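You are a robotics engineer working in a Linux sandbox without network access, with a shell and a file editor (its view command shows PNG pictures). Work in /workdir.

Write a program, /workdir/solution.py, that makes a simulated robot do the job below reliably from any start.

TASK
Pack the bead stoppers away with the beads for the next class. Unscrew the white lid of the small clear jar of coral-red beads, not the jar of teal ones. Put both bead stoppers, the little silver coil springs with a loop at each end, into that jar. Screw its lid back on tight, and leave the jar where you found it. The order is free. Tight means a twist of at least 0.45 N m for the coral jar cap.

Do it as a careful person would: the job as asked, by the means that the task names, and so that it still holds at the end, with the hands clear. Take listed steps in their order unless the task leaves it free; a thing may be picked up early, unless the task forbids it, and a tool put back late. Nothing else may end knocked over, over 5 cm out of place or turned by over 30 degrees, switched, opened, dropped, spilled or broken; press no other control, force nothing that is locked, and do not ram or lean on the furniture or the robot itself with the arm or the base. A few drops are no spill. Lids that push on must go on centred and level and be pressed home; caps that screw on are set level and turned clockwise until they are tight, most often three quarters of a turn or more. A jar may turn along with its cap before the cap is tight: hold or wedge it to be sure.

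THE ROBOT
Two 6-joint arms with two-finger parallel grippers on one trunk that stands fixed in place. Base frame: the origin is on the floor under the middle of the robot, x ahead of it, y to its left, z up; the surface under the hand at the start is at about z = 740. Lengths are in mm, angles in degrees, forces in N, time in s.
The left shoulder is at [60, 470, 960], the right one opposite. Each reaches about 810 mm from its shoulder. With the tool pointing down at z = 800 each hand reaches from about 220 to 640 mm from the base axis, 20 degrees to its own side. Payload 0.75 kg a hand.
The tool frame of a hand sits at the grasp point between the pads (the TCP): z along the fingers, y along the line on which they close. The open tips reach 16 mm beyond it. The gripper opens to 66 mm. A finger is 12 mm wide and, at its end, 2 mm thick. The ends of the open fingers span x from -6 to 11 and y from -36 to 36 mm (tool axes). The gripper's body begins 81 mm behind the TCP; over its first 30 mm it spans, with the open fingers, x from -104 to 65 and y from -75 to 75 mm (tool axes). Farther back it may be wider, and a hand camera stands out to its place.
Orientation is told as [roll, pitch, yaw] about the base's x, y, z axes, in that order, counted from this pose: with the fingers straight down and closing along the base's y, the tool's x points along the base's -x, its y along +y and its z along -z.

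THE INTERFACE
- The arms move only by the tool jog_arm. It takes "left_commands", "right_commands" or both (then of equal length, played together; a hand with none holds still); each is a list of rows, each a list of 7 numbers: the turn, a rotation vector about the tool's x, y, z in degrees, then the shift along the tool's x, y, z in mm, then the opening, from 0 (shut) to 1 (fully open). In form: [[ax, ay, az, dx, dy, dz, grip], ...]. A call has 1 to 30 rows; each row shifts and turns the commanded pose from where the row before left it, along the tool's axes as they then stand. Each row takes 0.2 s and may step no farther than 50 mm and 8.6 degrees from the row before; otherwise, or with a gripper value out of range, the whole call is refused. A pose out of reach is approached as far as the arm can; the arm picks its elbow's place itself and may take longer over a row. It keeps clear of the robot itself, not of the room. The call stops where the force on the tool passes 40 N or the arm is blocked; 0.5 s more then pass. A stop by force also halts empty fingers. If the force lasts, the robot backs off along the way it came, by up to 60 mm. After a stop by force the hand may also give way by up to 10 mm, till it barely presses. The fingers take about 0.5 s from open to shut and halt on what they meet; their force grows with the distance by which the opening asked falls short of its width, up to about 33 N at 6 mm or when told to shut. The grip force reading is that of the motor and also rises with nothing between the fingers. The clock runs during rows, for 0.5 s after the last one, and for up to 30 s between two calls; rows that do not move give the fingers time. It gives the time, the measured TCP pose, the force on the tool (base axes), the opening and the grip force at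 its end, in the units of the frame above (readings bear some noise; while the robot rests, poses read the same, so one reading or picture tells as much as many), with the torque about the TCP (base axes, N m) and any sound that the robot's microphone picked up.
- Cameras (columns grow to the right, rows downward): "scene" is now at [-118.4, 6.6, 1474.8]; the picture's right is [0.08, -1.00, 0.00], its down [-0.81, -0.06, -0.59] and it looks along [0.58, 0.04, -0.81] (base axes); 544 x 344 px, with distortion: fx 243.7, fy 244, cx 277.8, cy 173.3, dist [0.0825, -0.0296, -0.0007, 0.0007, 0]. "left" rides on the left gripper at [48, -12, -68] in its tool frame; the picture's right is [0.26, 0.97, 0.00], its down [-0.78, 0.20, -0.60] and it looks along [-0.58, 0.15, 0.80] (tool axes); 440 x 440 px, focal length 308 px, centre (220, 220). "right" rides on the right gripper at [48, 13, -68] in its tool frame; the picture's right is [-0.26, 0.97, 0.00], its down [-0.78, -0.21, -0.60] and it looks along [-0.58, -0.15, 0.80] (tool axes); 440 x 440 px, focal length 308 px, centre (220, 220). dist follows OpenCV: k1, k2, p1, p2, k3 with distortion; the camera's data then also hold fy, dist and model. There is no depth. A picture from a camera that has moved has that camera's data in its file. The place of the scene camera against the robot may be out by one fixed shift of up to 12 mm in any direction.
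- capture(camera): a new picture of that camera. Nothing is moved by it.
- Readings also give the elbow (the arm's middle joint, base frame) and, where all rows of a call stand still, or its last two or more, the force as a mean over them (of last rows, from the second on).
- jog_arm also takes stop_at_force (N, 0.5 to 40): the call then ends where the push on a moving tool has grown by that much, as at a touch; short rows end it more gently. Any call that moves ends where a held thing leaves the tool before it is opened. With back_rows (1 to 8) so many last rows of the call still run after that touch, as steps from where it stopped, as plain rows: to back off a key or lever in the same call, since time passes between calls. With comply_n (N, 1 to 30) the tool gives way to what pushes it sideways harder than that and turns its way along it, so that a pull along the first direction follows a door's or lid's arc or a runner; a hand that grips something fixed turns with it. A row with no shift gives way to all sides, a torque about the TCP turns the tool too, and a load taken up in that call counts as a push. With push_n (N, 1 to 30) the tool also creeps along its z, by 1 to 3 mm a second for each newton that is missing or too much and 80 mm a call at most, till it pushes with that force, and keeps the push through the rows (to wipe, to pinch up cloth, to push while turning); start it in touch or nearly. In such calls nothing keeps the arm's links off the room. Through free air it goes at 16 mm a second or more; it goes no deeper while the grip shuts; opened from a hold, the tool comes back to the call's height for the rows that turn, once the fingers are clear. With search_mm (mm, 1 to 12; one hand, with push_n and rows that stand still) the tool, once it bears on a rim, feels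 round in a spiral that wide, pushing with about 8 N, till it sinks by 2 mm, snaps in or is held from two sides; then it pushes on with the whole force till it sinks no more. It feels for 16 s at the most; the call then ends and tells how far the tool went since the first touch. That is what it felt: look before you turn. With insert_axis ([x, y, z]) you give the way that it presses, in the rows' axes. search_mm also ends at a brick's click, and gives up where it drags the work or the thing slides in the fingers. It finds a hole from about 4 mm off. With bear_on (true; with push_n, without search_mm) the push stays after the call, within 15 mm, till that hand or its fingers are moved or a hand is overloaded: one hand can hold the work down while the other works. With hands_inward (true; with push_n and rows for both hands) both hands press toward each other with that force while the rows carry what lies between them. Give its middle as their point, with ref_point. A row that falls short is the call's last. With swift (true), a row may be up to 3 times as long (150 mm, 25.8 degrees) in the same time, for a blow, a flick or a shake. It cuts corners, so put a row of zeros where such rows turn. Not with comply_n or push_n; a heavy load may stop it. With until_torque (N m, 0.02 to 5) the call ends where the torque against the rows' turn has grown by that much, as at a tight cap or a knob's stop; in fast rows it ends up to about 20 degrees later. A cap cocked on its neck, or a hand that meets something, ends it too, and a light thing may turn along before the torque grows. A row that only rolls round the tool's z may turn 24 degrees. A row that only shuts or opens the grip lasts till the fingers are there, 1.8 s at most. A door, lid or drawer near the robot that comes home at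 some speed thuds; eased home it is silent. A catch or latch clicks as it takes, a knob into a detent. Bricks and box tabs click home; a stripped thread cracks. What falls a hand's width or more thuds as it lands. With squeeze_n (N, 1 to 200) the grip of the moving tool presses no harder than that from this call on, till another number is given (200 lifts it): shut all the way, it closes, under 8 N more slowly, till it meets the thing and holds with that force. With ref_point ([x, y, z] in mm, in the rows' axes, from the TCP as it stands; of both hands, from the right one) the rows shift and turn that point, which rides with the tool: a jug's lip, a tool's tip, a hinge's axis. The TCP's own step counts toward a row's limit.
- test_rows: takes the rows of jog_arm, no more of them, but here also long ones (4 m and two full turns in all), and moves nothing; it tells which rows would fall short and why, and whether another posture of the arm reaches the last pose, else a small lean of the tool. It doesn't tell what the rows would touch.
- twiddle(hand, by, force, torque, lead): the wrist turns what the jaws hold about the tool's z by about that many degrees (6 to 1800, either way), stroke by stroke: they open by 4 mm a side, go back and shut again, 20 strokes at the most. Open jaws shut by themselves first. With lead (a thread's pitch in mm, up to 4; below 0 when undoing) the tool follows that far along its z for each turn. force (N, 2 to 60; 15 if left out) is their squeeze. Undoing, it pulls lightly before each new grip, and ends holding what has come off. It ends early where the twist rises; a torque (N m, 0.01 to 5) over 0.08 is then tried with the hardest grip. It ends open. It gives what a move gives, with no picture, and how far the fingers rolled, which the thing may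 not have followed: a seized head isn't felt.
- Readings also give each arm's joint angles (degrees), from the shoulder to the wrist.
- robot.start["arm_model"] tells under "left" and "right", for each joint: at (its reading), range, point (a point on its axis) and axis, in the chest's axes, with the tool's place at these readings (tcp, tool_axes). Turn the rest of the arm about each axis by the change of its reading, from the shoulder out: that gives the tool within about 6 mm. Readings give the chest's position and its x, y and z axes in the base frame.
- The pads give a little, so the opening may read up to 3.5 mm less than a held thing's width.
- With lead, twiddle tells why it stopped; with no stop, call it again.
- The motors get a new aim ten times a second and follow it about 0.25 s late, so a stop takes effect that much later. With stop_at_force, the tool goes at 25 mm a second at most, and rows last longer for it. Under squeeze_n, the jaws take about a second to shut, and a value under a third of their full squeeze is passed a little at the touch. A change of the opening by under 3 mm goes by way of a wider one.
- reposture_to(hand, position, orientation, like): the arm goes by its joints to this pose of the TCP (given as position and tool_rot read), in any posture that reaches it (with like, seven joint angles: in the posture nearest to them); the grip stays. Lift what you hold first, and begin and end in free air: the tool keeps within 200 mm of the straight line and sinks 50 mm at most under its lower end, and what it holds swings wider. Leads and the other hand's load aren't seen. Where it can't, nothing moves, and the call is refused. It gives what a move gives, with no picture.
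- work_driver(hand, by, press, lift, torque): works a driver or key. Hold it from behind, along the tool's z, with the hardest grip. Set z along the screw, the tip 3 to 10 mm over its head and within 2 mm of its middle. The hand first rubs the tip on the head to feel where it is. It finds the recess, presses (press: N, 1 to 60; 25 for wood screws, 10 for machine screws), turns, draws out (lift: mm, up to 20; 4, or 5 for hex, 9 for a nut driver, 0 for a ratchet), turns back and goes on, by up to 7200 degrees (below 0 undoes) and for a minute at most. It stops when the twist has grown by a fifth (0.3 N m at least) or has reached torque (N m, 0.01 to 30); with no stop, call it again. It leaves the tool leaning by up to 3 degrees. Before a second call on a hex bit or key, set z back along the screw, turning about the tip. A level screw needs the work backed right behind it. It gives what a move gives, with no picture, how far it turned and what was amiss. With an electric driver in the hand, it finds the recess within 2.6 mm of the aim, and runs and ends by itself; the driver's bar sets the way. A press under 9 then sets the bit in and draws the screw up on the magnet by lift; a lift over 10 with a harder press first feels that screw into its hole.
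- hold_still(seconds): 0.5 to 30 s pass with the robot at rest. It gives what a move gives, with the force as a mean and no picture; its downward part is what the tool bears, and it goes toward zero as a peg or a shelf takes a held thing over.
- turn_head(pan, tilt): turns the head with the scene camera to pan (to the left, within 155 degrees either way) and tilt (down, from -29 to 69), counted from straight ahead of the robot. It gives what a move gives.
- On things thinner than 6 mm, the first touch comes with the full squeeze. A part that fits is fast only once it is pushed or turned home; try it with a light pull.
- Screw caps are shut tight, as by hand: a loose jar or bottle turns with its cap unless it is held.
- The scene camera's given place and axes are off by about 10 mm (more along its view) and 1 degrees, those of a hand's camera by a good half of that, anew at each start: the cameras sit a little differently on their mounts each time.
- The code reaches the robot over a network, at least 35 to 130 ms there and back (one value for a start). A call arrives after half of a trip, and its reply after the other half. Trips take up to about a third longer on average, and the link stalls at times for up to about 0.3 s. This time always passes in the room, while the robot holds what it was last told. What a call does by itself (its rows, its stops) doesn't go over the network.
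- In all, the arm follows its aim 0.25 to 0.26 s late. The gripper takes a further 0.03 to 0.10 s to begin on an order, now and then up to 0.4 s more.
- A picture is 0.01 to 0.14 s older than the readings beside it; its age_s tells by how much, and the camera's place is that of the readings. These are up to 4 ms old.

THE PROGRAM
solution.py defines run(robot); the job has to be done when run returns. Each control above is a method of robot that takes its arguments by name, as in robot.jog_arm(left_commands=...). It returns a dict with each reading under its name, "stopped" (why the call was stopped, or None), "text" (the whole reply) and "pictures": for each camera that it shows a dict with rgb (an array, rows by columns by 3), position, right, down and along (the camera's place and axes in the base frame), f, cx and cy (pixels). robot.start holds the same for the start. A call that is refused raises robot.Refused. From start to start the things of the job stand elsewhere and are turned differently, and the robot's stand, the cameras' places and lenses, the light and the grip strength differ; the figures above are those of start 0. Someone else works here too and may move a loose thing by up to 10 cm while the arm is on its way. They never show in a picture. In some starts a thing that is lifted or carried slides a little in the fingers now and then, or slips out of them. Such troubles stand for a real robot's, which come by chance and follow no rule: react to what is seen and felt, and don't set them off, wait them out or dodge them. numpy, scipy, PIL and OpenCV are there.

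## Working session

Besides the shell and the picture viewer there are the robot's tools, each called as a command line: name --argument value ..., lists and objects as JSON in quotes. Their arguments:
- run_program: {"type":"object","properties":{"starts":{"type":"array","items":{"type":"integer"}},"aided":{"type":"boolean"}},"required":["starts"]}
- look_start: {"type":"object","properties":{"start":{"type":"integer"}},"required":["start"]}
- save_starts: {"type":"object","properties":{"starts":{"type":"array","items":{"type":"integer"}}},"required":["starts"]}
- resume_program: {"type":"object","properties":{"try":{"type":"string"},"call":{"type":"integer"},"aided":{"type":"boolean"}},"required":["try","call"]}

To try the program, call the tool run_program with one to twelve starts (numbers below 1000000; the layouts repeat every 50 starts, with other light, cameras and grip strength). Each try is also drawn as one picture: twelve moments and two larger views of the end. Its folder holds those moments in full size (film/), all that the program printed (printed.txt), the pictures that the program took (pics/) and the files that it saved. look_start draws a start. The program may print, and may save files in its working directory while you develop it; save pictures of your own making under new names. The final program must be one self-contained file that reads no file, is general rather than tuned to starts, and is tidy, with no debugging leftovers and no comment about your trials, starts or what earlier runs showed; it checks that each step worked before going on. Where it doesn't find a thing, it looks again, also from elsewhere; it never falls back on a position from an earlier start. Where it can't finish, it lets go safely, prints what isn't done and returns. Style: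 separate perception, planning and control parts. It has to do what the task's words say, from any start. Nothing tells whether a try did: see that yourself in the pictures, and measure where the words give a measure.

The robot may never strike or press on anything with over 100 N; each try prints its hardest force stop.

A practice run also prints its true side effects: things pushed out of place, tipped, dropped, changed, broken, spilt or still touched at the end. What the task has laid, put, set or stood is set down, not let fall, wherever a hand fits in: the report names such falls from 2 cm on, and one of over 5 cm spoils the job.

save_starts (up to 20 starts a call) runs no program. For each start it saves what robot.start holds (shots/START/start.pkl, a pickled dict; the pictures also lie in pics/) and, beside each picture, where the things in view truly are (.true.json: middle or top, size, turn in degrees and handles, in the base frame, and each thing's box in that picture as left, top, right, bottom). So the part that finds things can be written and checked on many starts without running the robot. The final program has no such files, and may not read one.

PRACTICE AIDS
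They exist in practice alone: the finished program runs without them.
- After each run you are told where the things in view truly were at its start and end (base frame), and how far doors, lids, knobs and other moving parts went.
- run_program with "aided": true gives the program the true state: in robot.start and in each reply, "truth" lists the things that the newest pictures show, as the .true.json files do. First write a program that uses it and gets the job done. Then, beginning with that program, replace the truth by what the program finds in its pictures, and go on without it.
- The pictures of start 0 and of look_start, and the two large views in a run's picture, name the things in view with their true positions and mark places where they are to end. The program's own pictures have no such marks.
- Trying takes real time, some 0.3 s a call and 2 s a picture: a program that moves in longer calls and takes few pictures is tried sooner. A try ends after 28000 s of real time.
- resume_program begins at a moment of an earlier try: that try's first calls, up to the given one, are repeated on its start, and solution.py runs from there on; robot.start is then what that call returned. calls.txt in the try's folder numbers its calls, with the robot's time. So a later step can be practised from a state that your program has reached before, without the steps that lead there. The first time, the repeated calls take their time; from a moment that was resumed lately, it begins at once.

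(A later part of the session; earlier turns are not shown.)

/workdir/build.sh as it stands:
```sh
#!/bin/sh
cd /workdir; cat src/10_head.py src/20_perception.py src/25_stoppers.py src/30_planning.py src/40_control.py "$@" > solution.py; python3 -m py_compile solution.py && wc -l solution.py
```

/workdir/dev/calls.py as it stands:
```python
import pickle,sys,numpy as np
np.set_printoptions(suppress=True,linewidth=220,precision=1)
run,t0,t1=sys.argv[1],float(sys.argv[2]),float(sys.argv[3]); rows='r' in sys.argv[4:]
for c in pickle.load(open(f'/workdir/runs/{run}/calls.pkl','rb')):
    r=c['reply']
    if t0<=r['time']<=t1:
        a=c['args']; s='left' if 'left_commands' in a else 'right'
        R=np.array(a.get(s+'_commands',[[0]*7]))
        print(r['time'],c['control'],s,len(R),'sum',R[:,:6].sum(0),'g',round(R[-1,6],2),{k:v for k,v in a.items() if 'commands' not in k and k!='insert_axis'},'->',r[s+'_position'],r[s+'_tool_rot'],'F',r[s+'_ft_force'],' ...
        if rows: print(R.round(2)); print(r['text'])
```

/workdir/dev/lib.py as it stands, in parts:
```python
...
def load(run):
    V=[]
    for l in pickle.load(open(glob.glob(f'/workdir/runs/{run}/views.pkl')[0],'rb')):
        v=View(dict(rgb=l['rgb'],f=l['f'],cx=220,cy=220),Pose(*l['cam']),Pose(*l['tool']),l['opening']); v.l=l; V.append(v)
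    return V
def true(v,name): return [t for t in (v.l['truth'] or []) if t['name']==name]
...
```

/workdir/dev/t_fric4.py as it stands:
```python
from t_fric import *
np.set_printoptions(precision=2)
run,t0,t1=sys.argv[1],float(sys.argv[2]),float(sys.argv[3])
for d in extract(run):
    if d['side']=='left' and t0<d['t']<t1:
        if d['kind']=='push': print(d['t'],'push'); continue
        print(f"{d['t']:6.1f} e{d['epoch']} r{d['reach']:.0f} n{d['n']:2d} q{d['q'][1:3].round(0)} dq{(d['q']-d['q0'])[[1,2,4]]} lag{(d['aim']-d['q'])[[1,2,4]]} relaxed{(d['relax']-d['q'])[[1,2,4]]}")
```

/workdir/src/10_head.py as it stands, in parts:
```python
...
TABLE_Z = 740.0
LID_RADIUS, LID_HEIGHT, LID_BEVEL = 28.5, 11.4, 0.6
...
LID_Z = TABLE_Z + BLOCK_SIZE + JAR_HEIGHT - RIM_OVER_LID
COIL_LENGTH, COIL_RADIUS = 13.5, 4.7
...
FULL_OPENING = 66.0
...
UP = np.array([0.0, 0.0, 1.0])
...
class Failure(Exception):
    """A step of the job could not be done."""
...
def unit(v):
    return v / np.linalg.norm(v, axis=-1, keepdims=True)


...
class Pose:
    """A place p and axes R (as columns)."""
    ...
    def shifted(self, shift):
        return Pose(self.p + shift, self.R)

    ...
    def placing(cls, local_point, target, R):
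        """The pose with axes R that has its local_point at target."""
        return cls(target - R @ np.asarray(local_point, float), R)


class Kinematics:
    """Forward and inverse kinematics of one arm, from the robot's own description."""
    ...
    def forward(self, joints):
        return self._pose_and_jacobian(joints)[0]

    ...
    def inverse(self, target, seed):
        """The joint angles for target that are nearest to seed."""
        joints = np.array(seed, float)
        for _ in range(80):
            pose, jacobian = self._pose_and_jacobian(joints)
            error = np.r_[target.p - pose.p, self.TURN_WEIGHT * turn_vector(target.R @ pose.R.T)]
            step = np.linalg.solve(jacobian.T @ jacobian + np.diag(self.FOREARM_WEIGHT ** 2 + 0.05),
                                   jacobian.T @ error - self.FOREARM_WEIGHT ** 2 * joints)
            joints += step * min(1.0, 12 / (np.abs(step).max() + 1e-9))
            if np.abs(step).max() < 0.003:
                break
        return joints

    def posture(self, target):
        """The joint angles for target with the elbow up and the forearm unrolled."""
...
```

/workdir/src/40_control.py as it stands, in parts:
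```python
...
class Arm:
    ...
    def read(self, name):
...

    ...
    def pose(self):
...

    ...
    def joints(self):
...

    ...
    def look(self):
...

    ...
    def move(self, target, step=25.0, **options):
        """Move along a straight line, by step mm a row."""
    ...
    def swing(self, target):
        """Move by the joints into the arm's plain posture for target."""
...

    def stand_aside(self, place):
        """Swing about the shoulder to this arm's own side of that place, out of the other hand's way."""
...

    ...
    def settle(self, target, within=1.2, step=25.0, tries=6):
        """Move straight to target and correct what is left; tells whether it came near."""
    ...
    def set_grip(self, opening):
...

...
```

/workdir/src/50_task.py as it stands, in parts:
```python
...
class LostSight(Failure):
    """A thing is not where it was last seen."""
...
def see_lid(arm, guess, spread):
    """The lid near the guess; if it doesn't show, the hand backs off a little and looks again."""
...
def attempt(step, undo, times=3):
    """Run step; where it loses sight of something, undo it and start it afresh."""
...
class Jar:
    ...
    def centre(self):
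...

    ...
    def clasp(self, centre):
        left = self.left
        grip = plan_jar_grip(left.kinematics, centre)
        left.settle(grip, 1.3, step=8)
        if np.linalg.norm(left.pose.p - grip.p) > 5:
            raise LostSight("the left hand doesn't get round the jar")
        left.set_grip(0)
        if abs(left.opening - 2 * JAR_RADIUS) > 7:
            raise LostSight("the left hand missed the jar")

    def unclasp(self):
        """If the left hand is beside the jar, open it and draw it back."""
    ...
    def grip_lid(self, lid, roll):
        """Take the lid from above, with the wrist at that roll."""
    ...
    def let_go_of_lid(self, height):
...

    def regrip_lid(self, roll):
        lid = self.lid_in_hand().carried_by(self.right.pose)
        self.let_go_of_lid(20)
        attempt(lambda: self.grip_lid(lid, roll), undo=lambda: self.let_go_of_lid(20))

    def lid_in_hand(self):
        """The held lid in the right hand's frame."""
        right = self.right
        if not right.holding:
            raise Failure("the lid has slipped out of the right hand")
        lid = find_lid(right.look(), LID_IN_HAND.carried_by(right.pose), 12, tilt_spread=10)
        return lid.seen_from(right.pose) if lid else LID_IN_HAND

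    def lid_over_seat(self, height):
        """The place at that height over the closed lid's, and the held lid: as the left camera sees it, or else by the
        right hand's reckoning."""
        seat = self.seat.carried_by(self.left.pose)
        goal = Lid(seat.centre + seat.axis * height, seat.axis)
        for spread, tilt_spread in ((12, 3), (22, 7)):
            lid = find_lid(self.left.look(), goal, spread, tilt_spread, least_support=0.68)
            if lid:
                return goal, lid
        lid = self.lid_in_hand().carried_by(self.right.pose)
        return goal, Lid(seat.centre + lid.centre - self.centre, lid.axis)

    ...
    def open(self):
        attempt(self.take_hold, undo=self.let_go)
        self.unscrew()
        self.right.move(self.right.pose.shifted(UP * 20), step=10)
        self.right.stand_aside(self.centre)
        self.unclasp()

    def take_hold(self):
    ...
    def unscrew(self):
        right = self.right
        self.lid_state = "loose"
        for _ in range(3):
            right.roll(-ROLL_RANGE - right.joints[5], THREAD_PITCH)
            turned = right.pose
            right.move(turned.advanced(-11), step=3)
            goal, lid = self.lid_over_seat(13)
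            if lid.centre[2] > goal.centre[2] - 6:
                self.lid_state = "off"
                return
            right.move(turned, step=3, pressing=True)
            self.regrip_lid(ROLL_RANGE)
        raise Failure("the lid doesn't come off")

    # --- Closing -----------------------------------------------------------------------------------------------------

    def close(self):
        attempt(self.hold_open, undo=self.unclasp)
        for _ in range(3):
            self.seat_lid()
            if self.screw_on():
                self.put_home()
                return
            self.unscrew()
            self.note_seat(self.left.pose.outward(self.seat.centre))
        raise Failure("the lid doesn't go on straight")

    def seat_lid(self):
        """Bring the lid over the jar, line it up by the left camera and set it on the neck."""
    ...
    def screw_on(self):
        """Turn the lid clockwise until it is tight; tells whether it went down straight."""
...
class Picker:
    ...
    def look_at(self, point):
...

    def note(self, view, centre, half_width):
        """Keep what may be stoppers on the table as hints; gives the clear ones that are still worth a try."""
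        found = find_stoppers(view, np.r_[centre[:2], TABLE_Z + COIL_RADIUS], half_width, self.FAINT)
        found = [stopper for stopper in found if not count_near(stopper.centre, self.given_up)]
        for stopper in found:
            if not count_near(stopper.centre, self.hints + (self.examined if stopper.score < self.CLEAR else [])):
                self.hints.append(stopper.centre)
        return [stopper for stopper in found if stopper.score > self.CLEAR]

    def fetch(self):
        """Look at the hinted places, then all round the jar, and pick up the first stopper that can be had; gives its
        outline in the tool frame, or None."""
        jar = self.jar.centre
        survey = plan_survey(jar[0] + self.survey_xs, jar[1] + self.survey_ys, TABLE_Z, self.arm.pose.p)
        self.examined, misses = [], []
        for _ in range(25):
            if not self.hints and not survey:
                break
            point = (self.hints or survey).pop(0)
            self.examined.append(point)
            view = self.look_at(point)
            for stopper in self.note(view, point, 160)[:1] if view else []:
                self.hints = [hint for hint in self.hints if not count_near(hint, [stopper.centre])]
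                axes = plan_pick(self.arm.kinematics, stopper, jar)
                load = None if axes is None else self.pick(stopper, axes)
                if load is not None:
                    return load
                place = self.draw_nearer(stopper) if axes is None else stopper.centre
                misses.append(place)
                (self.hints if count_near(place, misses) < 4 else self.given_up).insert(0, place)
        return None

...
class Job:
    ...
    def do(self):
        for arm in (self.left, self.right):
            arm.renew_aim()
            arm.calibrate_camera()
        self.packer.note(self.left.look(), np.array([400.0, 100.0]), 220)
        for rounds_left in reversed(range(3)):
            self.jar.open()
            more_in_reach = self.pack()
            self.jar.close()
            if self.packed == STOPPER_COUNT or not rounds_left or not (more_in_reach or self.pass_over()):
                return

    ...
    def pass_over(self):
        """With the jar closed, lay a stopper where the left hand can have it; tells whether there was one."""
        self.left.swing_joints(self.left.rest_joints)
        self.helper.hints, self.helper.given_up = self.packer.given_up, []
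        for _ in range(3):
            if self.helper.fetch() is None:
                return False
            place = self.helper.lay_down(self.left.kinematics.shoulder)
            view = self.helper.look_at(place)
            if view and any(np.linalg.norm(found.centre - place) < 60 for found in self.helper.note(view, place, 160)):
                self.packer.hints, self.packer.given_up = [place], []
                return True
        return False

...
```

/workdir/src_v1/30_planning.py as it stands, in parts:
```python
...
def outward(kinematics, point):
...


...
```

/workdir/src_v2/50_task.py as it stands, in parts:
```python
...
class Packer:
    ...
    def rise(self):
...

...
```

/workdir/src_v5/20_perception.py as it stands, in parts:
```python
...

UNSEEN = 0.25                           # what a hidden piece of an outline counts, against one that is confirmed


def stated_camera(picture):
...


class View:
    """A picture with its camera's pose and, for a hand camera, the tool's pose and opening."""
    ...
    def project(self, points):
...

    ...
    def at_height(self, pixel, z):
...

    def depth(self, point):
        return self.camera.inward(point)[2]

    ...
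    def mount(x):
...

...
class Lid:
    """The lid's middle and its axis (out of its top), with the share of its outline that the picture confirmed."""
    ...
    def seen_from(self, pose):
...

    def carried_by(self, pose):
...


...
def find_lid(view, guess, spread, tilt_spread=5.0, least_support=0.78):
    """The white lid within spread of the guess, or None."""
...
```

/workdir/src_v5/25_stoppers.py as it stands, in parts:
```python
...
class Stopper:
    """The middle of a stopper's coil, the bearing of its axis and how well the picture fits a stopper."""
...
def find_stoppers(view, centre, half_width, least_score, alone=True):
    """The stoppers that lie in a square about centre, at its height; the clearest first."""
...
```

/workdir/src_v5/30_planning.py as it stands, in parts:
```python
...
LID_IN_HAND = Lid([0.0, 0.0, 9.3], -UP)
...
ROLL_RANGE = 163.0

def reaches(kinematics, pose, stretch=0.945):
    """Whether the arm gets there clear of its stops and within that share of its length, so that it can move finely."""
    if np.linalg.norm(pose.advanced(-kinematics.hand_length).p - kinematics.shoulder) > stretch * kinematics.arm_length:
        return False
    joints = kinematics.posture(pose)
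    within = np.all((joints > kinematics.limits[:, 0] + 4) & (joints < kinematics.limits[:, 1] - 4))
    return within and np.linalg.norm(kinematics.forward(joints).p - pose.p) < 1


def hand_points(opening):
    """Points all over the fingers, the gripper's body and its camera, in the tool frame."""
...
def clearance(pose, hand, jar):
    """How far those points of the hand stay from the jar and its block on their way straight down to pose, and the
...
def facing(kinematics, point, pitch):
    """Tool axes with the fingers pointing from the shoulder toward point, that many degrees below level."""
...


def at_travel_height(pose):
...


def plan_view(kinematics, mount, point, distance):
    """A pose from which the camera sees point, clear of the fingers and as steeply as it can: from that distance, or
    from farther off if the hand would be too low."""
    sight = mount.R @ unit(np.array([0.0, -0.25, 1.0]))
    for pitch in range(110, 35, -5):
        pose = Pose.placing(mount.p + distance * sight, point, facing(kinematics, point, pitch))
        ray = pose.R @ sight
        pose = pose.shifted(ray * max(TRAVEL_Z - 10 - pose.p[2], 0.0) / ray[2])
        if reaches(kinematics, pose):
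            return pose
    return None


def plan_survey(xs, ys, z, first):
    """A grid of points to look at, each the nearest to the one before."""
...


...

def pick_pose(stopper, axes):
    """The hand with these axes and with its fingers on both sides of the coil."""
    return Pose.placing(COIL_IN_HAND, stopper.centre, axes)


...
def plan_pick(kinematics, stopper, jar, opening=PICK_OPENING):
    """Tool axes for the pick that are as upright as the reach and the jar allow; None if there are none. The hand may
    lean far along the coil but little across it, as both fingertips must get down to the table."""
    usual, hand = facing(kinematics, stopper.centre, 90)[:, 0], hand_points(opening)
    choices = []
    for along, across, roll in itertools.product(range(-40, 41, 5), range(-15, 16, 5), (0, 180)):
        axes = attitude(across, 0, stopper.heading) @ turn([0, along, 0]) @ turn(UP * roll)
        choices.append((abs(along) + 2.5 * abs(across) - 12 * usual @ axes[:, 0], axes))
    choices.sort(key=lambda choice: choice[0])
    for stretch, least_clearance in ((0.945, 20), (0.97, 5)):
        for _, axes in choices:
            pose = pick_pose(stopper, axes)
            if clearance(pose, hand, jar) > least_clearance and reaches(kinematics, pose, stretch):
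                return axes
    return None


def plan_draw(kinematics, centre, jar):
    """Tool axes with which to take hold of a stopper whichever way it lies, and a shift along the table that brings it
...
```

```bash
cd /workdir/dev && python3 t_drop.py 010 | cut -c1-150; cat t_pinch.py
```

```text
014_start33 l t248 +4.5s call+2 rows8 stopped in row 8 ( seq[14.8, 0.0] path149 at[437. -14. 913.] picked[440. -16. 763.] then[array([411.,  99., 748.
014_start7 l t180 +2.4s call+1 rows7 stopped in row 7 ( seq[13.8, 0.0] path24 at[402. 222. 782.] picked[403. 221. 758.] then[array([ 354., -103.,  836
016_start14 l t183 +7.4s call+3 rows24 stopped in row 12  seq[8.4, 0.0] path251 at[472. -32. 920.] picked[528.  46. 763.] then[array([407., -23., 745.
023_start38 l t155 +3.6s call+2 rows9 stopped in row 6 ( seq[10.4, 0.0] path106 at[479.  48. 864.] picked[478.  47. 758.] then[array([430.,  86., 745.
023_start62 l t194 +1.5s call+1 rows7 stopped in row 5 ( seq[14.5, 0.2] path22 at[308. 168. 778.] picked[307. 170. 756.] then[array([301., 180., 745.]
023_start62 l t228 +7.7s call+3 rows14 stopped in row 13  seq[14.5, 0.0] path414 at[348. -78. 904.] picked[299. 172. 756.] then[array([ 399., -156.,  
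023_start65 l t149 +8.6s call+4 rows4 stopped in row 3 ( seq[14.3, 0.1] path432 at[360. -45. 930.] picked[354. 223. 758.] then[array([501., -28., 745.
024_start14 l t45 +1.6s call+1 rows7 stopped in row 5 ( seq[16.2, 0.8] path16 at[525.  48. 776.] picked[526.  48. 760.] then[array([407., -23., 745.])
024_start14 l t89 +1.3s call+1 rows7 stopped in row 4 ( seq[16.1, 0.0] path13 at[525.  46. 774.] picked[525.  45. 761.] then[array([407., -23., 745.])
024_start14 l t371 +7.9s call+3 rows16 stopped in row 14  seq[8.4, 0.0] path233 at[ 396. -119.  915.] picked[426. -48. 763.] then[array([487., -21., 7
024_start33 l t229 +13.9s call+6 rows20 stopped in row 12  seq[15.0, 0.8] path469 at[447. -51. 911.] picked[444.  48. 759.] then[array([615.,  19., 74
024_start33 l t304 +17.7s call+8 rows9 stopped in row 9 ( seq[8.3, 0.0] path566 at[495. -21. 922.] picked[523.  38. 766.] then[array([615.,  19., 744.
024_start33 l t414 +6.6s call+3 rows12 stopped in row 8 ( seq[7.9, 0.0] path248 at[ 432. -103.  917.] picked[508. -43. 764.] then[array([615.,  19., 7
024_start38 l t229 +11.4s call+6 rows5 stopped in row 3 ( seq[15.0, 0.4] path400 at[ 398. -136.  892.] picked[426.  81. 756.] then[array([409.,  61., 
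024_start38 l t280 +13.9s call+7 rows10 stopped in row 8 ( seq[14.3, 0.0] path526 at[452.   8. 920.] picked[402.  53. 757.] then[array([446.,  -9., 74
024_start38 l t383 +17.3s call+8 rows11 stopped in row 10  seq[17.3, 0.0] path543 at[388.  25. 920.] picked[397.  54. 757.] then[]
024_start62 l t370 +16.5s call+7 rows9 stopped in row 8 ( seq[15.1, 0.0] path697 at[394.  89. 785.] picked[350.  92. 755.] then[array([321.,  77., 745
026_start66 r t521 +5.0s call+2 rows9 stopped in row 9 ( seq[15.0, 0.0] path157 at[ 376. -268.  915.] picked[ 374. -269.  758.] then[array([ 377., -22
4 9.5 45 4.0
9.5 13 1 1.0
13 20 184 13.0
from lib import *
import os
R=[]
for d in sorted(glob.glob('/workdir/runs/0*_start*')):
    run=os.path.basename(d)
    if run<sys.argv[1] or not os.path.exists(d+'/calls.pkl'): continue
    C=pickle.load(open(d+'/calls.pkl','rb'))
    for k,c in enumerate(C):
        if 'insert_axis' not in c['args']: continue
        side='left' if 'left_commands' in c['args'] else 'right'
        if c['args'][side+'_commands'][0][6]==0: continue
        r=c['reply']; A=attitude(*r[side+'_tool_rot'])
        n=k+1
        while C[n+1]['args'].get(side+'_commands') and np.abs(C[n+1]['args'][side+'_commands']).max()==0: n+=1
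        R.append((abs(np.degrees(np.arcsin(A[2,1]))),np.degrees(np.arcsin(A[2,0])),C[n]['reply'][side+'_opening'],run,side,r['time']))
R.sort()
for lo,hi in ((0,3),(3,7),(7,12),(12,17),(17,22),(22,40)):
    print(lo,hi,[f"{r[2]:.0f}" + ('' if 7<r[2]<16 else f'({r[3]} {r[4][0]} {r[5]:.0f})') for r in R if lo<=r[0]<hi].__repr__().replace("'",""))
print([(round(r[1]),r[2]) for r in R if r[2]<13])
```

```bash
cd /workdir/dev && cat > t_cover.py <<'E'
from lib import *
from multiprocessing import Pool
S=pickle.load(open('/workdir/shots/0/start.pkl','rb')); K={s:Kinematics(S,s) for s in ('left','right')}
def cat(a):
    jar,p,h=a; s=Stopper(p,h,1)
    if np.abs(p-jar)[:2].max()<38: return '#'
    if plan_pick(K['left'],s,jar) is not None: return 'L'
    if plan_draw(K['left'],p,jar) is not None: return 'l'
    if plan_pick(K['right'],s,jar) is not None: return 'R'
    if plan_draw(K['right'],p,jar) is not None: return 'r'
    return '.'
if __name__=='__main__':
    jar=np.array([float(sys.argv[1]),float(sys.argv[2]),LID_Z]); rng=np.random.default_rng(0)
    xs=np.arange(175,-151,-25); ys=np.arange(275,-126,-25)
    with Pool(2) as P: R=P.map(cat,[(jar,np.array([jar[0]+x,jar[1]+y,744.7]),rng.uniform(0,180)) for x in xs for y in ys],4)
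    print(jar,'y from',ys[0],'to',ys[-1])
    for x,row in zip(xs,np.array(R).reshape(len(xs),-1)): print(f'{x:5d}',' '.join(row))
E
export OMP_NUM_THREADS=1 OPENBLAS_NUM_THREADS=1; time python3 t_cover.py 450 -200; python3 -c "
from lib import *
S=pickle.load(open('/workdir/shots/0/start.pkl','rb')); K=Kinematics(S,'left'); print(K.arm_length,K.hand_length,K.shoulder)"
```

```text
[ 450.  -200.   869.5] y from 275 to -125
  175 L l . . . . r r r R R R R R R R R
  150 L l l . R r r r R R R R R R R R R
  125 L l l L r R R R R R R R R R R R R
  100 L L L l l R R R r r r r R R R R R
   75 L L L L l l R R R . . r R R R R R
   50 L L L L L L l R R . . . r R R R R
   25 L L L L L L l L R . # # # R R R R
    0 L L L L L l l L r . # # # . R R R
  -25 L L L L L L L l l . # # # . R R R
  -50 L L L L L L L L L R R . r R R R R
  -75 L L L L L L L L L L R R R R R R R
 -100 L L L L L L L L L l R R R R R R R
 -125 L L L L L L L L l L l R R R R R R
 -150 L L L L L L L L L L L R R R R R R
605.8580548933273 199.7152723253781 [ 60.  470.1 960. ]
real	0m47.928s
user	1m34.059s
sys	0m0.077s
```

```bash
cd /workdir/dev && cat > t_cover2.py <<'E'
from lib import *
from multiprocessing import Pool
S=pickle.load(open('/workdir/shots/0/start.pkl','rb')); K={s:Kinematics(S,s) for s in ('left','right')}
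def cat(a):
    jar,p,h=a; s=Stopper(p,h,1)
    if np.abs(p-jar)[:2].max()<38: return '   ####   '
    for side,c in (('left','Ll'),('right','Rr')):
        ax=plan_pick(K[side],s,jar); k=c[0]
        if ax is None:
            d=plan_draw(K[side],p,jar); k=c[1]; ax=None if d is None else d[0]
        if ax is not None:
            q=K[side].posture(pick_pose(s,ax)); return f"{k}{q[3]:4.0f}{q[4]:4.0f}"+('*' if abs(q[4])<20 else ' ')
    return '    ..    '
if __name__=='__main__':
    jar=np.array([float(sys.argv[1]),float(sys.argv[2]),LID_Z]); rng=np.random.default_rng(0)
    xs=np.arange(100,-151,-25); ys=np.arange(125,-126,-25)
    with Pool(2) as P: R=P.map(cat,[(jar,np.array([jar[0]+x,jar[1]+y,744.7]),rng.uniform(0,180)) for x in xs for y in ys],4)
    print(jar,'y from',ys[0],'to',ys[-1])
    for x,row in zip(xs,np.array(R).reshape(len(xs),-1)): print(f'{x:5d}','|'.join(row))
E
export OMP_NUM_THREADS=1 OPENBLAS_NUM_THREADS=1; python3 t_cover2.py 400 -200; python3 t_cover2.py 350 -100
```

```text
[ 400.  -200.   869.5] y from 125 to -125
  100 L  22  30 |R -16  69 |R  18  73 |R  20  76 |R  21  82 |R  13  84 |R  36  58 |R  16  62 |R  20  48 |R   0  51 |R   0  49 
   75 l   0  30 |l   0  26 |R   5  79 |R  -1  86 |r  14  93 |R  22  86 |R  49  48 |R  14  62 |R  53  34 |R   5  76 |R  -0  46 
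   50 L  13  38 |L  10  33 |R -22  79 |    ..    |    ..    |    ..    |r  26  83 |R  36  57 |R  28  57 |R  35  28 |R  -0  43 
   25 L   3  32 |L  28  41 |r -23  86 |    ..    |   ####   |   ####   |   ####   |R  55  51 |R  62  35 |R  23  41 |R  14  28 
    0 L  30  51 |L  -9  38 |l   0  21 |L  12  26 |   ####   |   ####   |   ####   |    ..    |R  24  81 |R  25  36 |R  15  25 
  -25 L   1  55 |L  25  42 |L -38  32 |l   0  23 |   ####   |   ####   |   ####   |    ..    |R  49  41 |R  50  19*|R  16  37 
  -50 L  -3  52 |L -31  51 |L   9  47 |l   0  20 |    ..    |R -73  41 |r   0 -29 |R  49 -28 |R  72  36 |R  19  23 |R  19  32 
  -75 L -14  59 |L -32  51 |L  26  43 |L -14  38 |L   4  28 |r  58 -31 |R -48  49 |R -15 -14*|R   4  17*|R   1  22 |R   0  28 
 -100 L   1  56 |L  -6  55 |L -23  48 |l   0  35 |l   0  21 |R -43  38 |R -48  23 |R -50  22 |R  -0  29 |R  -9  22 |R   0  26 
 -125 L  -7  59 |L   8  54 |L   5  51 |L -23  42 |l   0  39 |l   0  26 |R  -0  31 |R   7  13*|R  -0  27 |R -22  14*|R   0  23 
 -150 L  -0  62 |L   3  58 |L -11  48 |L -14  57 |L  -1  38 |L  22  28 |R -22  26 |R   0  27 |R   0  25 |R   0  23 |R  -0  21 
[ 350.  -100.   869.5] y from 125 to -125
  100 L   4  57 |L   4  59 |L   9  62 |l  16  42 |l  17  38 |R  19  77 |R  39  51 |R  17  59 |R  20  44 |R   0  51 |R   0  49 
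   75 L  -4  65 |L   0  55 |L  14  63 |L  17  57 |r  36  68 |R  26  83 |R  54  40 |R  16  60 |R  57  25 |R   9  75 |R   0  46 
   50 L  10  71 |L  10  27 |L  13  31 |L  47  53 |    ..    |    ..    |r  26  87 |R  41  50 |R  32  51 |R  32  22 |R   0  43 
   25 L  17  64 |L  36  28 |L  28  61 |L  54  37 |   ####   |   ####   |   ####   |R  65  43 |R -48 -24 |R  24  37 |R  10  26 
    0 L   5  55 |L   5  29 |L  42  72 |    ..    |   ####   |   ####   |   ####   |    ..    |R  32  76 |R  26  32 |R   9  23 
  -25 L   1  50 |L  42  32 |L -49  16*|l   0   1*|   ####   |   ####   |   ####   |r   0 -23 |R  72  41 |R -24 -11*|R  18  34 
  -50 L  -0  56 |L -34  41 |L  41  41 |L -42  62 |l -58  27 |L -47  52 |    ..    |R -67  44 |R -31 -11*|R  13  22 |R  20  29 
  -75 L   0  54 |L -18  46 |L  30  30 |L -24  29 |L  -6  13*|l -55  28 |L -38  35 |R -43 -21 |L -38  38 |R  -3  26 |R   0  31 
 -100 L   0  52 |L  -5  41 |L  -5  55 |L -17  56 |L -22  64 |L -27  49 |L -21  55 |L -26  48 |R  -0  34 |R  -9  28 |R   0  29 
 -125 L   0  51 |L  -0  55 |L  -0  59 |L -14  44 |L  -0  69 |L -11  52 |L   3  53 |L  -0  44 |l   7  43 |R -21  23 |R  -0  27 
 -150 L   0  50 |L   0  53 |L  -3  50 |L  -6  61 |L  -0  67 |L   1  65 |L -20  58 |L   0  57 |L -17  41 |l   0  41 |R  -0  26 
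```

```bash
cd /workdir && python3 - <<'E'
def sub(path, pairs):
    s=open(path).read()
    for a,b in pairs:
        assert s.count(a)==1,(path,a)
        s=s.replace(a,b)
    open(path,'w').write(s)
sub('src/30_planning.py',[
('''def reaches(kinematics, pose, stretch=0.945):
    """Whether the arm gets there clear of its stops and within that share of its length, so that it can move finely."""
''','''def reaches(kinematics, pose, stretch=0.945, least_wrist=-180.0):
    """Whether the arm can move finely there: clear of its stops, within that share of its length and with its wrist
    bent down by at least that much."""
'''),
("    return within and np.linalg.norm(kinematics.forward(joints).p - pose.p) < 1\n",
 "    return within and joints[4] > least_wrist and np.linalg.norm(kinematics.forward(joints).p - pose.p) < 1\n"),
("reaches(kinematics, pose, stretch):\n                return axes","reaches(kinematics, pose, stretch, least_wrist):\n                return axes"),
("    for stretch, least_clearance in ((0.945, 20), (0.97, 5)):","    for stretch, least_clearance, least_wrist in ((0.945, 20, 22), (0.97, 5, 18)):"),
])
sub('src/10_head.py',[
("""        joints = np.array(seed, float)
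        for _ in range(80):
""","""        joints = np.array(seed, float)
        unrolled = joints - np.clip(joints, -20, 20)
        for _ in range(80):
"""),
("self.FOREARM_WEIGHT ** 2 * joints)","self.FOREARM_WEIGHT ** 2 * (joints - unrolled))"),
])
E
cd dev; export OMP_NUM_THREADS=1 OPENBLAS_NUM_THREADS=1; python3 t_cover2.py 400 -200; python3 t_cover2.py 350 -100; python3 t_cover2.py 450 -200
```

```text
[ 400.  -200.   869.5] y from 125 to -125
  100 L  22  30 |R -16  69 |R  18  73 |R  20  76 |R  21  82 |R  13  84 |R  36  58 |R  16  62 |R  20  48 |R   0  51 |R   0  49 
   75 l   0  30 |l   0  26 |R   5  79 |R  -1  86 |r  14  93 |R  22  86 |R  49  48 |R  14  62 |R  53  34 |R   5  76 |R  -0  46 
   50 L  13  38 |L  10  33 |R -22  79 |    ..    |    ..    |    ..    |r  26  83 |R  36  57 |R  28  57 |R  35  28 |R  -0  43 
   25 L   3  32 |L  28  41 |r -23  86 |    ..    |   ####   |   ####   |   ####   |R  55  51 |R  62  35 |R  23  41 |R  14  28 
    0 L  30  51 |L  -9  38 |l   0  21 |L  12  26 |   ####   |   ####   |   ####   |    ..    |R  24  81 |R  25  36 |R  15  25 
  -25 L   1  55 |L  25  42 |L -38  32 |l   0  23 |   ####   |   ####   |   ####   |    ..    |R  49  41 |R  51  25 |R  16  37 
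  -50 L  -3  52 |L -31  51 |L   9  47 |l   0  20 |    ..    |R -73  41 |    ..    |r  70  33 |R  72  36 |R  19  23 |R  19  32 
  -75 L -14  59 |L -32  51 |L  26  43 |L -14  38 |L   4  28 |    ..    |R -48  49 |R  76  38 |R  32  23 |R   1  22 |R   0  28 
 -100 L   1  56 |L  -6  55 |L -23  48 |l   0  35 |l   0  21 |R -43  38 |R -48  23 |R -50  22 |R  -0  29 |R  24  27 |R   0  26 
 -125 L  -7  59 |L   8  54 |L   5  51 |L -23  42 |l   0  39 |l   0  26 |R  -0  31 |R -22  23 |R  -0  27 |R  -0  25 |R   0  23 
 -150 L  -0  62 |L   3  58 |L -11  48 |L -14  57 |L  -1  38 |L  22  28 |R -22  26 |R   0  27 |R   0  25 |R   0  23 |R  -4  28 
[ 350.  -100.   869.5] y from 125 to -125
  100 L   4  57 |L   4  59 |L   9  62 |l  16  42 |l  17  38 |R  19  77 |R  39  51 |R  17  59 |R  20  44 |R   0  51 |R   0  49 
   75 L  -4  65 |L   0  55 |L  14  63 |L  17  57 |r  36  68 |R  26  83 |R  54  40 |R  16  60 |R  57  25 |R   9  75 |R   0  46 
   50 L  10  71 |L  10  27 |L  13  31 |L  47  53 |    ..    |    ..    |r  26  87 |R  41  50 |R  32  51 |R  32  22 |R   0  43 
   25 L  17  64 |L  36  28 |L  28  61 |L  54  37 |   ####   |   ####   |   ####   |R  65  43 |R  56  22 |R  24  37 |R  10  26 
    0 L   5  55 |L   5  29 |L  42  72 |    ..    |   ####   |   ####   |   ####   |    ..    |R  32  76 |R  26  32 |R   9  23 
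  -25 L   1  50 |L  42  32 |L -37  25 |    ..    |   ####   |   ####   |   ####   |    ..    |R  72  41 |R  58  23 |R  18  34 
  -50 L  -0  56 |L -34  41 |L  41  41 |L -42  62 |l -58  27 |L -47  52 |    ..    |R -67  44 |R  56  27 |R  13  22 |R  20  29 
  -75 L   0  54 |L -18  46 |L  30  30 |L -24  29 |l -16  19*|l -55  28 |L -38  35 |r -45  23 |L -38  38 |R  -3  26 |R   0  31 
 -100 L   0  52 |L  -5  41 |L  -5  55 |L -17  56 |L -22  64 |L -27  49 |L -21  55 |L -26  48 |R  -0  34 |R  -9  28 |R   0  29 
 -125 L   0  51 |L  -0  55 |L  -0  59 |L -14  44 |L  -0  69 |L -11  52 |L   3  53 |L  -0  44 |l   7  43 |R -21  23 |R  -0  27 
 -150 L   0  50 |L   0  53 |L  -3  50 |L  -6  61 |L  -0  67 |L   1  65 |L -20  58 |L   0  57 |L -17  41 |l   0  41 |R  -0  26 
[ 450.  -200.   869.5] y from 125 to -125
  100 R   9  63 |R   2  63 |r  21  70 |R  12  75 |R  16  77 |R  11  76 |R  33  67 |R  15  72 |R  18  56 |R   0  59 |R   0  57 
   75 R -12  59 |R -33  67 |r -23  74 |    ..    |    ..    |R  31  83 |R  44  55 |R  13  72 |R  45  39 |R   4  87 |R  -0  53 
   50 L  14  26 |R -21  75 |r -20  81 |    ..    |    ..    |    ..    |r  26  92 |R  33  64 |R  26  65 |R  30  34 |R  -0  49 
   25 L  -3  30 |l   0  26 |r -29  84 |    ..    |   ####   |   ####   |   ####   |R  45  53 |R  59  27 |R  20  48 |R  12  35 
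    0 L  19  47 |L -22  31 |r -20  85 |R -34  87 |   ####   |   ####   |   ####   |    ..    |R  23  90 |R  22  43 |R  51  24 
  -25 l   0  43 |L  21  44 |L -25  30 |    ..    |   ####   |   ####   |   ####   |    ..    |R  43  47 |R  41  24 |R  14  43 
  -50 L   5  59 |L -16  42 |l   0  30 |    ..    |    ..    |R -74  39 |    ..    |    ..    |R  63  31 |R  17  29 |R  16  38 
  -75 L -32  54 |L -11  44 |L   6  39 |L -29  32 |R -22  91 |r -54  24 |R -49  49 |R  67  29 |R  18  25 |R   2  28 |R   0  34 
 -100 L   3  52 |L -10  41 |L -18  42 |l   0  41 |R -64  26 |R -43  38 |R -43  23 |R -45  22 |R  -9  35 |R  -7  26 |R   0  31 
 -125 L -10  55 |L  13  52 |L  20  55 |L  -2  38 |l   0  24 |R -35  28 |R  -0  35 |R -19  26 |R  -0  31 |R  -0  29 |R   0  28 
 -150 L   1  57 |L   6  54 |L -12  42 |l   0  35 |L -35  36 |R  -0  35 |R -19  27 |R   0  31 |R   0  29 |R   0  28 |R  -0  26 
```

```bash
cd /workdir/dev && python3 t_fric4.py 026_start66 828 875 | cut -c1-200; python3 calls.py 026_start66 838 851 | cut -c1-250; cat > t_settle.sh <<'E'
#!/bin/sh
cat /workdir/runs/$1_start*/trace.txt | grep 'settle<' | awk '{k=$1" "$2; n[k]++; c=substr($3,2); s[k]+=c; if(c>=4) m[k]++; if($0~/FAILED/) f[k]++} END{for(k in n) printf "%s n=%d mean=%.2f ge4=%d failed=%d\n",k,n[k],s[k]/n[k],m[k],f[k]}' | sort
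E
chmod +x t_settle.sh; ./t_settle.sh '02[56]'
```

```text
 831.2 e5 r637 n18 q[42. 98.] dq[ -3.25  44.41 -87.66] lag[-0.2   0.2  -0.73] relaxed[-1.37 -0.18 -0.55]
 833.0 e5 r682 n 6 q[53. 83.] dq[ 10.57 -14.49   3.96] lag[ 0.18 -1.15 -0.09] relaxed[-0.95 -0.77 -0.27]
 834.7 e5 r723 n 5 q[61. 68.] dq[  7.95 -15.24   7.8 ] lag[-0.23 -0.84 -0.33] relaxed[-1.41 -0.46 -0.51]
 836.1 e5 r723 n 4 q[61. 68.] dq[-0.03 -0.04 -0.14] lag[-2.9   0.15 -0.73] relaxed[-1.68 -0.23 -0.55]
 837.6 e5 r724 n 4 q[61. 68.] dq[ 0.04 -0.06 -0.18] lag[-3.21  0.43 -0.62] relaxed[-1.99  0.05 -0.44]
 839.0 e5 r723 n 4 q[61. 68.] dq[-0.07  0.02  0.43] lag[-3.44  0.68 -0.62] relaxed[-2.22  0.3  -0.8 ]
 840.5 e5 r723 n 4 q[60. 68.] dq[-0.18  0.25 -0.53] lag[-3.51  0.67 -0.72] relaxed[-2.29  0.29 -0.54]
 842.6 e5 r747 n 7 q[65. 58.] dq[ 4.36 -9.88  5.26] lag[-0.36 -0.67 -0.1 ] relaxed[-1.59 -0.29 -0.28]
 844.1 e5 r747 n 4 q[65. 58.] dq[ 0.54 -0.5   0.52] lag[-0.34 -0.62 -0.39] relaxed[-1.58 -0.24 -0.57]
 845.8 e5 r747 n 4 q[66. 57.] dq[ 0.58 -0.34 -0.18] lag[-0.81 -0.28 -0.75] relaxed[-2.06  0.04 -0.57]
 847.2 e5 r747 n 4 q[66. 57.] dq[-0.1  -0.01 -0.22] lag[-3.56  0.43 -0.5 ] relaxed[-2.31  0.05 -0.39]
 848.8 e5 r746 n 4 q[66. 58.] dq[-0.26  0.48 -0.1 ] lag[-3.58  0.17 -0.11] relaxed[-2.33 -0.21 -0.29]
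 850.3 e5 r749 n 4 q[66. 57.] dq[-0.11 -0.96  0.7 ] lag[-3.54  0.21 -0.58] relaxed[-2.29  0.59 -0.76]
 853.8 e5 r683 n 9 q[53. 83.] dq[-12.65  26.15 -13.74] lag[-3.26  0.02 -0.11] relaxed[-2.01 -0.36  0.07]
 855.6 e5 r635 n 6 q[38. 99.] dq[-14.75  16.03  -1.36] lag[-2.7  -0.17 -0.14] relaxed[-1.52 -0.55  0.04]
 859.9 e5 r672 n18 q[46. 53.] dq[  7.68 -46.39  85.29] lag[-0.55 -0.5  -0.08] relaxed[-1.69 -0.12 -0.27]
 864.5 e5 r633 n18 q[42. 99.] dq[ -3.75  46.06 -88.51] lag[-0.25  0.18 -0.36] relaxed[-1.42 -0.2  -0.18]
 866.3 e5 r680 n 6 q[53. 84.] dq[ 10.85 -15.03   4.78] lag[ 0.01 -1.44  0.17] relaxed[-1.12 -1.06 -0.02]
 868.0 e5 r722 n 5 q[61. 68.] dq[  7.69 -15.32   7.34] lag[-0.21 -1.42  0.42] relaxed[-1.39 -1.04  0.24]
 869.4 e5 r724 n 4 q[60. 68.] dq[-0.1  -0.5   0.42] lag[-2.66 -1.04  0.23] relaxed[-1.44 -0.66  0.05]
 871.4 e5 r746 n 6 q[65. 58.] dq[ 4.75 -9.74  4.99] lag[ 0.08 -1.5   0.5 ] relaxed[-1.14 -1.12  0.31]
 872.9 e5 r747 n 4 q[66. 57.] dq[ 0.58 -0.83  0.66] lag[-0.25 -0.98  0.03] relaxed[-1.5  -0.6  -0.15]
 874.3 e5 r748 n 4 q[66. 57.] dq[ 0.03 -0.13 -0.42] lag[-3.02  0.26 -0.24] relaxed[-1.77 -0.12 -0.06]
839.0 jog_arm left 4 sum [-0.1  0.  -0.1 -1.5  0.3 -0.7] g 1.0 {} -> [435.1, -148.5, 840.4] [-13.0, -81.7, -46.0] F [-2.7, 1.8, -1.7] op 65.9 q [ 58.6  60.6   0.   67.8  -0.9 -30.3   2.6]  []
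840.5 jog_arm left 4 sum [-0.1 -0.3 -0.2 -2.1  0.3 -0.9] g 1.0 {} -> [436.3, -147.4, 842.6] [-15.1, -82.1, -43.5] F [3.4, -6.0, -3.7] op 65.9 q [ 58.6  60.5   0.   68.1  -0.2 -30.9   2.2]  []
842.6 jog_arm left 7 sum [ 0.1  0.1  0.2  0.   0.5 23.9] g 1.0 {} -> [448.1, -167.7, 844.7] [-14.6, -82.4, -44.1] F [0.3, -0.1, -0.9] op 65.9 q [ 58.6  64.8   0.   58.2  -0.5 -25.5   2.3]  []
844.1 jog_arm left 4 sum [ 0.1  0.3  0.   4.2 -0.3  0.5] g 1.0 {} -> [447.2, -168.6, 839.8] [-12.2, -81.9, -46.9] F [-6.3, 9.9, 0.7] op 65.9 q [ 58.6  65.4   0.   57.7  -1.5 -25.1   2.9]  []
845.8 jog_arm left 4 sum [-0.2 -0.1 -0.2  0.3  0.6 -0.1] g 1.0 {} -> [448.0, -168.1, 835.5] [-13.4, -81.8, -45.5] F [3.8, -7.0, -4.2] op 65.9 q [ 58.6  65.9   0.   57.4  -0.9 -25.2   2.7]  []
847.2 jog_arm left 4 sum [-0.  -0.4  0.  -4.8  0.  -0.2] g 1.0 {} -> [448.0, -168.5, 837.6] [-14.4, -82.1, -44.5] F [4.1, -9.2, -5.4] op 65.9 q [ 58.6  65.8   0.   57.4  -1.1 -25.5   2.8]  []
848.8 jog_arm left 4 sum [-0.  -0.1  0.1 -1.8  0.1 -0.6] g 1.0 {} -> [448.7, -166.9, 837.6] [-13.9, -82.0, -44.6] F [0.6, -0.6, -4.7] op 65.9 q [ 58.6  65.5   0.   57.9  -0.1 -25.7   2. ]  []
850.3 jog_arm left 4 sum [ 0.3  0.   0.1 -1.5 -1.  -0.1] g 1.0 {} -> [449.0, -170.3, 844.1] [-13.1, -82.4, -45.9] F [-8.5, 13.2, 0.4] op 65.9 q [ 58.6  65.5   0.   56.9  -1.3 -24.9   2.8]  []
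l settle<1.3 n=47 mean=2.13 ge4=12 failed=3
l settle<1.4 n=35 mean=1.54 ge4=7 failed=0
l settle<1.5 n=82 mean=2.32 ge4=16 failed=1
l settle<2.0 n=94 mean=1.68 ge4=11 failed=1
l settle<2.5 n=152 mean=0.93 ge4=4 failed=0
l settle<3 n=23 mean=0.57 ge4=0 failed=0
l settle<4 n=46 mean=1.04 ge4=0 failed=0
l settle<4.0 n=62 mean=1.16 ge4=0 failed=0
l settle<8 n=46 mean=0.57 ge4=0 failed=0
r settle<0.9 n=24 mean=3.42 ge4=11 failed=1
r settle<1.2 n=80 mean=1.86 ge4=14 failed=0
r settle<1.4 n=15 mean=1.87 ge4=4 failed=1
r settle<1.5 n=34 mean=2.12 ge4=7 failed=2
r settle<2 n=40 mean=1.98 ge4=1 failed=0
r settle<2.0 n=57 mean=2.05 ge4=6 failed=2
r settle<4 n=11 mean=1.36 ge4=0 failed=1
r settle<4.0 n=18 mean=1.61 ge4=3 failed=2
```

```bash
cd /workdir && python3 - <<'E'
def sub(path, pairs):
    s=open(path).read()
    for a,b in pairs:
        assert s.count(a)==1,(path,a,s.count(a))
        s=s.replace(a,b)
    open(path,'w').write(s)
sub('src/50_task.py',[
("""        if np.linalg.norm(left.pose.p - grip.p) > 5:
""","""        if np.linalg.norm((left.pose.p - grip.p) * [1, 1, 0.6]) > 5:
"""),
("""        lid = self.lid_in_hand().carried_by(self.right.pose)
        self.let_go_of_lid(20)
""","""        lid = LID_IN_HAND.carried_by(self.right.pose)
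        self.let_go_of_lid(20)
"""),
("""    def lid_in_hand(self):
        \"\"\"The held lid in the right hand's frame.\"\"\"
        right = self.right
        if not right.holding:
            raise Failure("the lid has slipped out of the right hand")
        lid = find_lid(right.look(), LID_IN_HAND.carried_by(right.pose), 12, tilt_spread=10)
        return lid.seen_from(right.pose) if lid else LID_IN_HAND
""","""    def check_lid_held(self):
        if not self.right.holding:
            raise LostSight("the lid has slipped out of the right hand")

    def lid_in_hand(self):
        \"\"\"The held lid in the right hand's frame.\"\"\"
        right = self.right
        self.check_lid_held()
        lid = find_lid(right.look(), LID_IN_HAND.carried_by(right.pose), 12, tilt_spread=10)
        return lid.seen_from(right.pose) if lid else LID_IN_HAND

    def find_fallen_lid(self):
        \"\"\"Look for the lid on the jar, then on the table under the right hand's way.\"\"\"
        right, (x, y, _) = self.right, self.centre
        survey = plan_survey((x - 60, x + 80), (y - 130, y - 270, y - 410), TABLE_Z + LID_HEIGHT / 2, right.pose.p)
        for point in [self.centre, *survey]:
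            view = right.look_at(point, 250)
            lid = view and find_lid(view, Lid(point), 100)
            if lid and abs(lid.centre[2] - point[2]) < 25:
                return lid
        raise Failure("the lid has slipped out of the right hand and wasn't found again")

    def regain_lid(self):
        \"\"\"Take up the lid that has slipped out of the right hand, while the left one holds the jar.\"\"\"
        right = self.right
        right.rise()
        right.set_grip(FULL_OPENING)
        lid = self.find_fallen_lid()
        if lid.centre[2] > LID_Z - 25:
            attempt(lambda: self.grip_lid(lid, ROLL_RANGE), undo=lambda: self.let_go_of_lid(20))
            self.unscrew()
            return
        pose = plan_lid_pick(right.kinematics, lid.centre, self.centre)
        if pose is None:
            raise Failure("the lid has fallen where the right hand can't get at it")
        right.swing(at_travel_height(pose))
        right.settle(pose.shifted(UP * 65), 4)
        attempt(lambda: self.grip_lid(see_lid(right, lid, 35)), undo=lambda: self.let_go_of_lid(40))
        right.rise()
"""),
("""        self.unscrew()
        self.right.move(self.right.pose.shifted(UP * 20), step=10)
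        self.right.stand_aside(self.centre)
        self.unclasp()
""","""        self.unscrew()
        attempt(self.carry_lid_aside, undo=self.regain_lid)
        self.unclasp()
"""),
("""        raise Failure("the lid doesn't come off")
""","""        raise Failure("the lid doesn't come off")

    def carry_lid_aside(self):
        self.right.move(self.right.pose.shifted(UP * 20), step=10)
        self.right.stand_aside(self.centre)
        self.check_lid_held()
"""),
("""            self.seat_lid()
            if self.screw_on():""","""            attempt(self.seat_lid, undo=self.regain_lid)
            if self.screw_on():"""),
])
E
grep -n "grip_lid\b\|grip_lid(" src/50_task.py
```

```text
217:    def grip_lid(self, lid, roll):
245:    def regrip_lid(self, roll):
248:        attempt(lambda: self.grip_lid(lid, roll), undo=lambda: self.let_go_of_lid(20))
279:            attempt(lambda: self.grip_lid(lid, ROLL_RANGE), undo=lambda: self.let_go_of_lid(20))
287:        attempt(lambda: self.grip_lid(see_lid(right, lid, 35)), undo=lambda: self.let_go_of_lid(40))
330:            found = self.grip_lid(lid, 0).centre
337:        self.top = Mark(right, self.grip_lid(Lid(from_above.centre + shift), ROLL_RANGE).centre)
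352:            self.regrip_lid(ROLL_RANGE)
393:            self.regrip_lid(-ROLL_RANGE)
421:                self.regrip_lid(-ROLL_RANGE)
461:            self.shift((self.home - self.grip_lid(lid, 0).centre) * [1, 1, 0])
```

```bash
cd /workdir && python3 - <<'E'
def sub(path, pairs):
    s=open(path).read()
    for a,b in pairs:
        assert s.count(a)==1,(path,a,s.count(a))
        s=s.replace(a,b)
    open(path,'w').write(s)
s=open('src/50_task.py').read()
a=s.index("        if lid.centre[2] > LID_Z - 25:\n"); b=s.index("    def lid_over_seat")
s=s[:a]+'''        on_jar = lid.centre[2] > LID_Z - 25
        if not on_jar and not can_take_lid(right.kinematics, lid.centre, self.centre):
            raise Failure("the lid has fallen where the right hand can't get at it")
        attempt(lambda: self.grip_lid(lid, ROLL_RANGE if on_jar else 0), undo=lambda: self.let_go_of_lid(65))
        if on_jar:
            self.unscrew()
        right.rise()

'''+s[b:]
open('src/50_task.py','w').write(s)
sub('src/30_planning.py',[
('''def pick_pose(stopper, axes):''','''def can_take_lid(kinematics, centre, jar):
    """Whether the upright hand gets down to a lid that lies beside the jar."""
    pose = Pose.placing(LID_IN_HAND.centre, centre, facing(kinematics, centre, 90))
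    return clearance(pose, hand_points(FULL_OPENING), jar) > 10 and reaches(kinematics, pose, stretch=0.97)


def pick_pose(stopper, axes):'''),
("    sight = mount.R @ unit(np.array([0.0, -0.25, 1.0]))\n","    sight = mount.R @ SIGHT\n"),
])
sub('src/20_perception.py',[
("against one that is confirmed\n","against one that is confirmed\nSIGHT = unit(np.array([0.0, -0.25, 1.0]))       # a hand camera's line of sight that passes well clear of the fingers\n"),
('''    def depth(self, point):''','''    def sighted(self, z):
        """The point at height z that the camera is aimed at."""
        return self.at_height(self.project(self.camera.outward(100 * SIGHT)), z)

    def depth(self, point):'''),
])
sub('src/50_task.py',[
('''    def note(self, view, centre, half_width):
''','''    def note(self, view, half_width=160):
'''),
("find_stoppers(view, np.r_[centre[:2], TABLE_Z + COIL_RADIUS], half_width, self.FAINT)","find_stoppers(view, view.sighted(TABLE_Z + COIL_RADIUS), half_width, self.FAINT)"),
("self.note(view, point, 160)[:1]","self.note(view)[:1]"),
("self.packer.note(self.left.look(), np.array([400.0, 100.0]), 220)","self.packer.note(self.left.look(), half_width=220)"),
("self.helper.note(view, place, 160)","self.helper.note(view)"),
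])
E
cd dev; python3 - <<'E'
from lib import *
for n in range(0,40,3):
    S=pickle.load(open(f'/workdir/shots/{n}/start.pkl','rb')); p=S['pictures']['left']; v=View(p,stated_camera(p))
    T=[t for f in glob.glob(f'/workdir/shots/{n}/pics/*.true.json') for t in (lambda j: j if isinstance(j,list) else j.get('things',j.get('truth')))(json.load(open(f)))]
    c=v.sighted(745); print(n,S['left_position'],c,{tuple(np.round(np.array(t.get('centre',t.get('middle')))-c)[:2]) for t in T if 'stopper' in t['name']})
E
```

```text
0 [276.7, 87.2, 1058.8] [380.3 118.9 745. ] {(np.float64(59.0), np.float64(-82.0)), (np.float64(38.0), np.float64(25.0))}
3 [325.7, 140.2, 1059.3] [430.1 171.  745. ] {(np.float64(-147.0), np.float64(-25.0)), (np.float64(-48.0), np.float64(3.0))}
6 [288.5, 33.8, 1058.1] [393.2  65.7 745. ] {(np.float64(-88.0), np.float64(-75.0)), (np.float64(23.0), np.float64(31.0))}
9 [274.5, 94.6, 1058.5] [379.5 126.2 745. ] {(np.float64(-7.0), np.float64(33.0)), (np.float64(75.0), np.float64(34.0))}
12 [280.2, 76.1, 1057.8] [383.3 108.1 745. ] {(np.float64(-75.0), np.float64(68.0)), (np.float64(31.0), np.float64(9.0))}
15 [262.0, 123.0, 1099.5] [382.6 157.4 745. ] {(np.float64(38.0), np.float64(-16.0)), (np.float64(-32.0), np.float64(77.0))}
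18 [270.2, 106.1, 1092.0] [386.2 141.9 745. ] {(np.float64(113.0), np.float64(39.0)), (np.float64(46.0), np.float64(-68.0))}
21 [310.0, 172.3, 1103.4] [431.6 207.9 745. ] {(np.float64(-47.0), np.float64(-72.0)), (np.float64(-5.0), np.float64(-7.0))}
24 [290.1, 10.9, 1057.7] [394.4  41.4 745. ] {(np.float64(-7.0), np.float64(-27.0)), (np.float64(-44.0), np.float64(46.0))}
27 [273.2, 98.4, 1058.8] [378.3 129.3 745. ] {(np.float64(43.0), np.float64(33.0)), (np.float64(-22.0), np.float64(-17.0))}
30 [271.6, 101.4, 1058.6] [373.5 132.2 745. ] {(np.float64(25.0), np.float64(-68.0)), (np.float64(-64.0), np.float64(19.0))}
33 [279.2, 76.7, 1093.3] [396.8 111.3 745. ] {(np.float64(127.0), np.float64(-63.0)), (np.float64(-41.0), np.float64(18.0))}
36 [279.1, 81.2, 1058.1] [383.4 112.8 745. ] {(np.float64(47.0), np.float64(19.0)), (np.float64(142.0), np.float64(-65.0))}
39 [286.7, 45.3, 1058.2] [390.8  76.3 745. ] {(np.float64(-34.0), np.float64(27.0)), (np.float64(19.0), np.float64(-34.0))}
```

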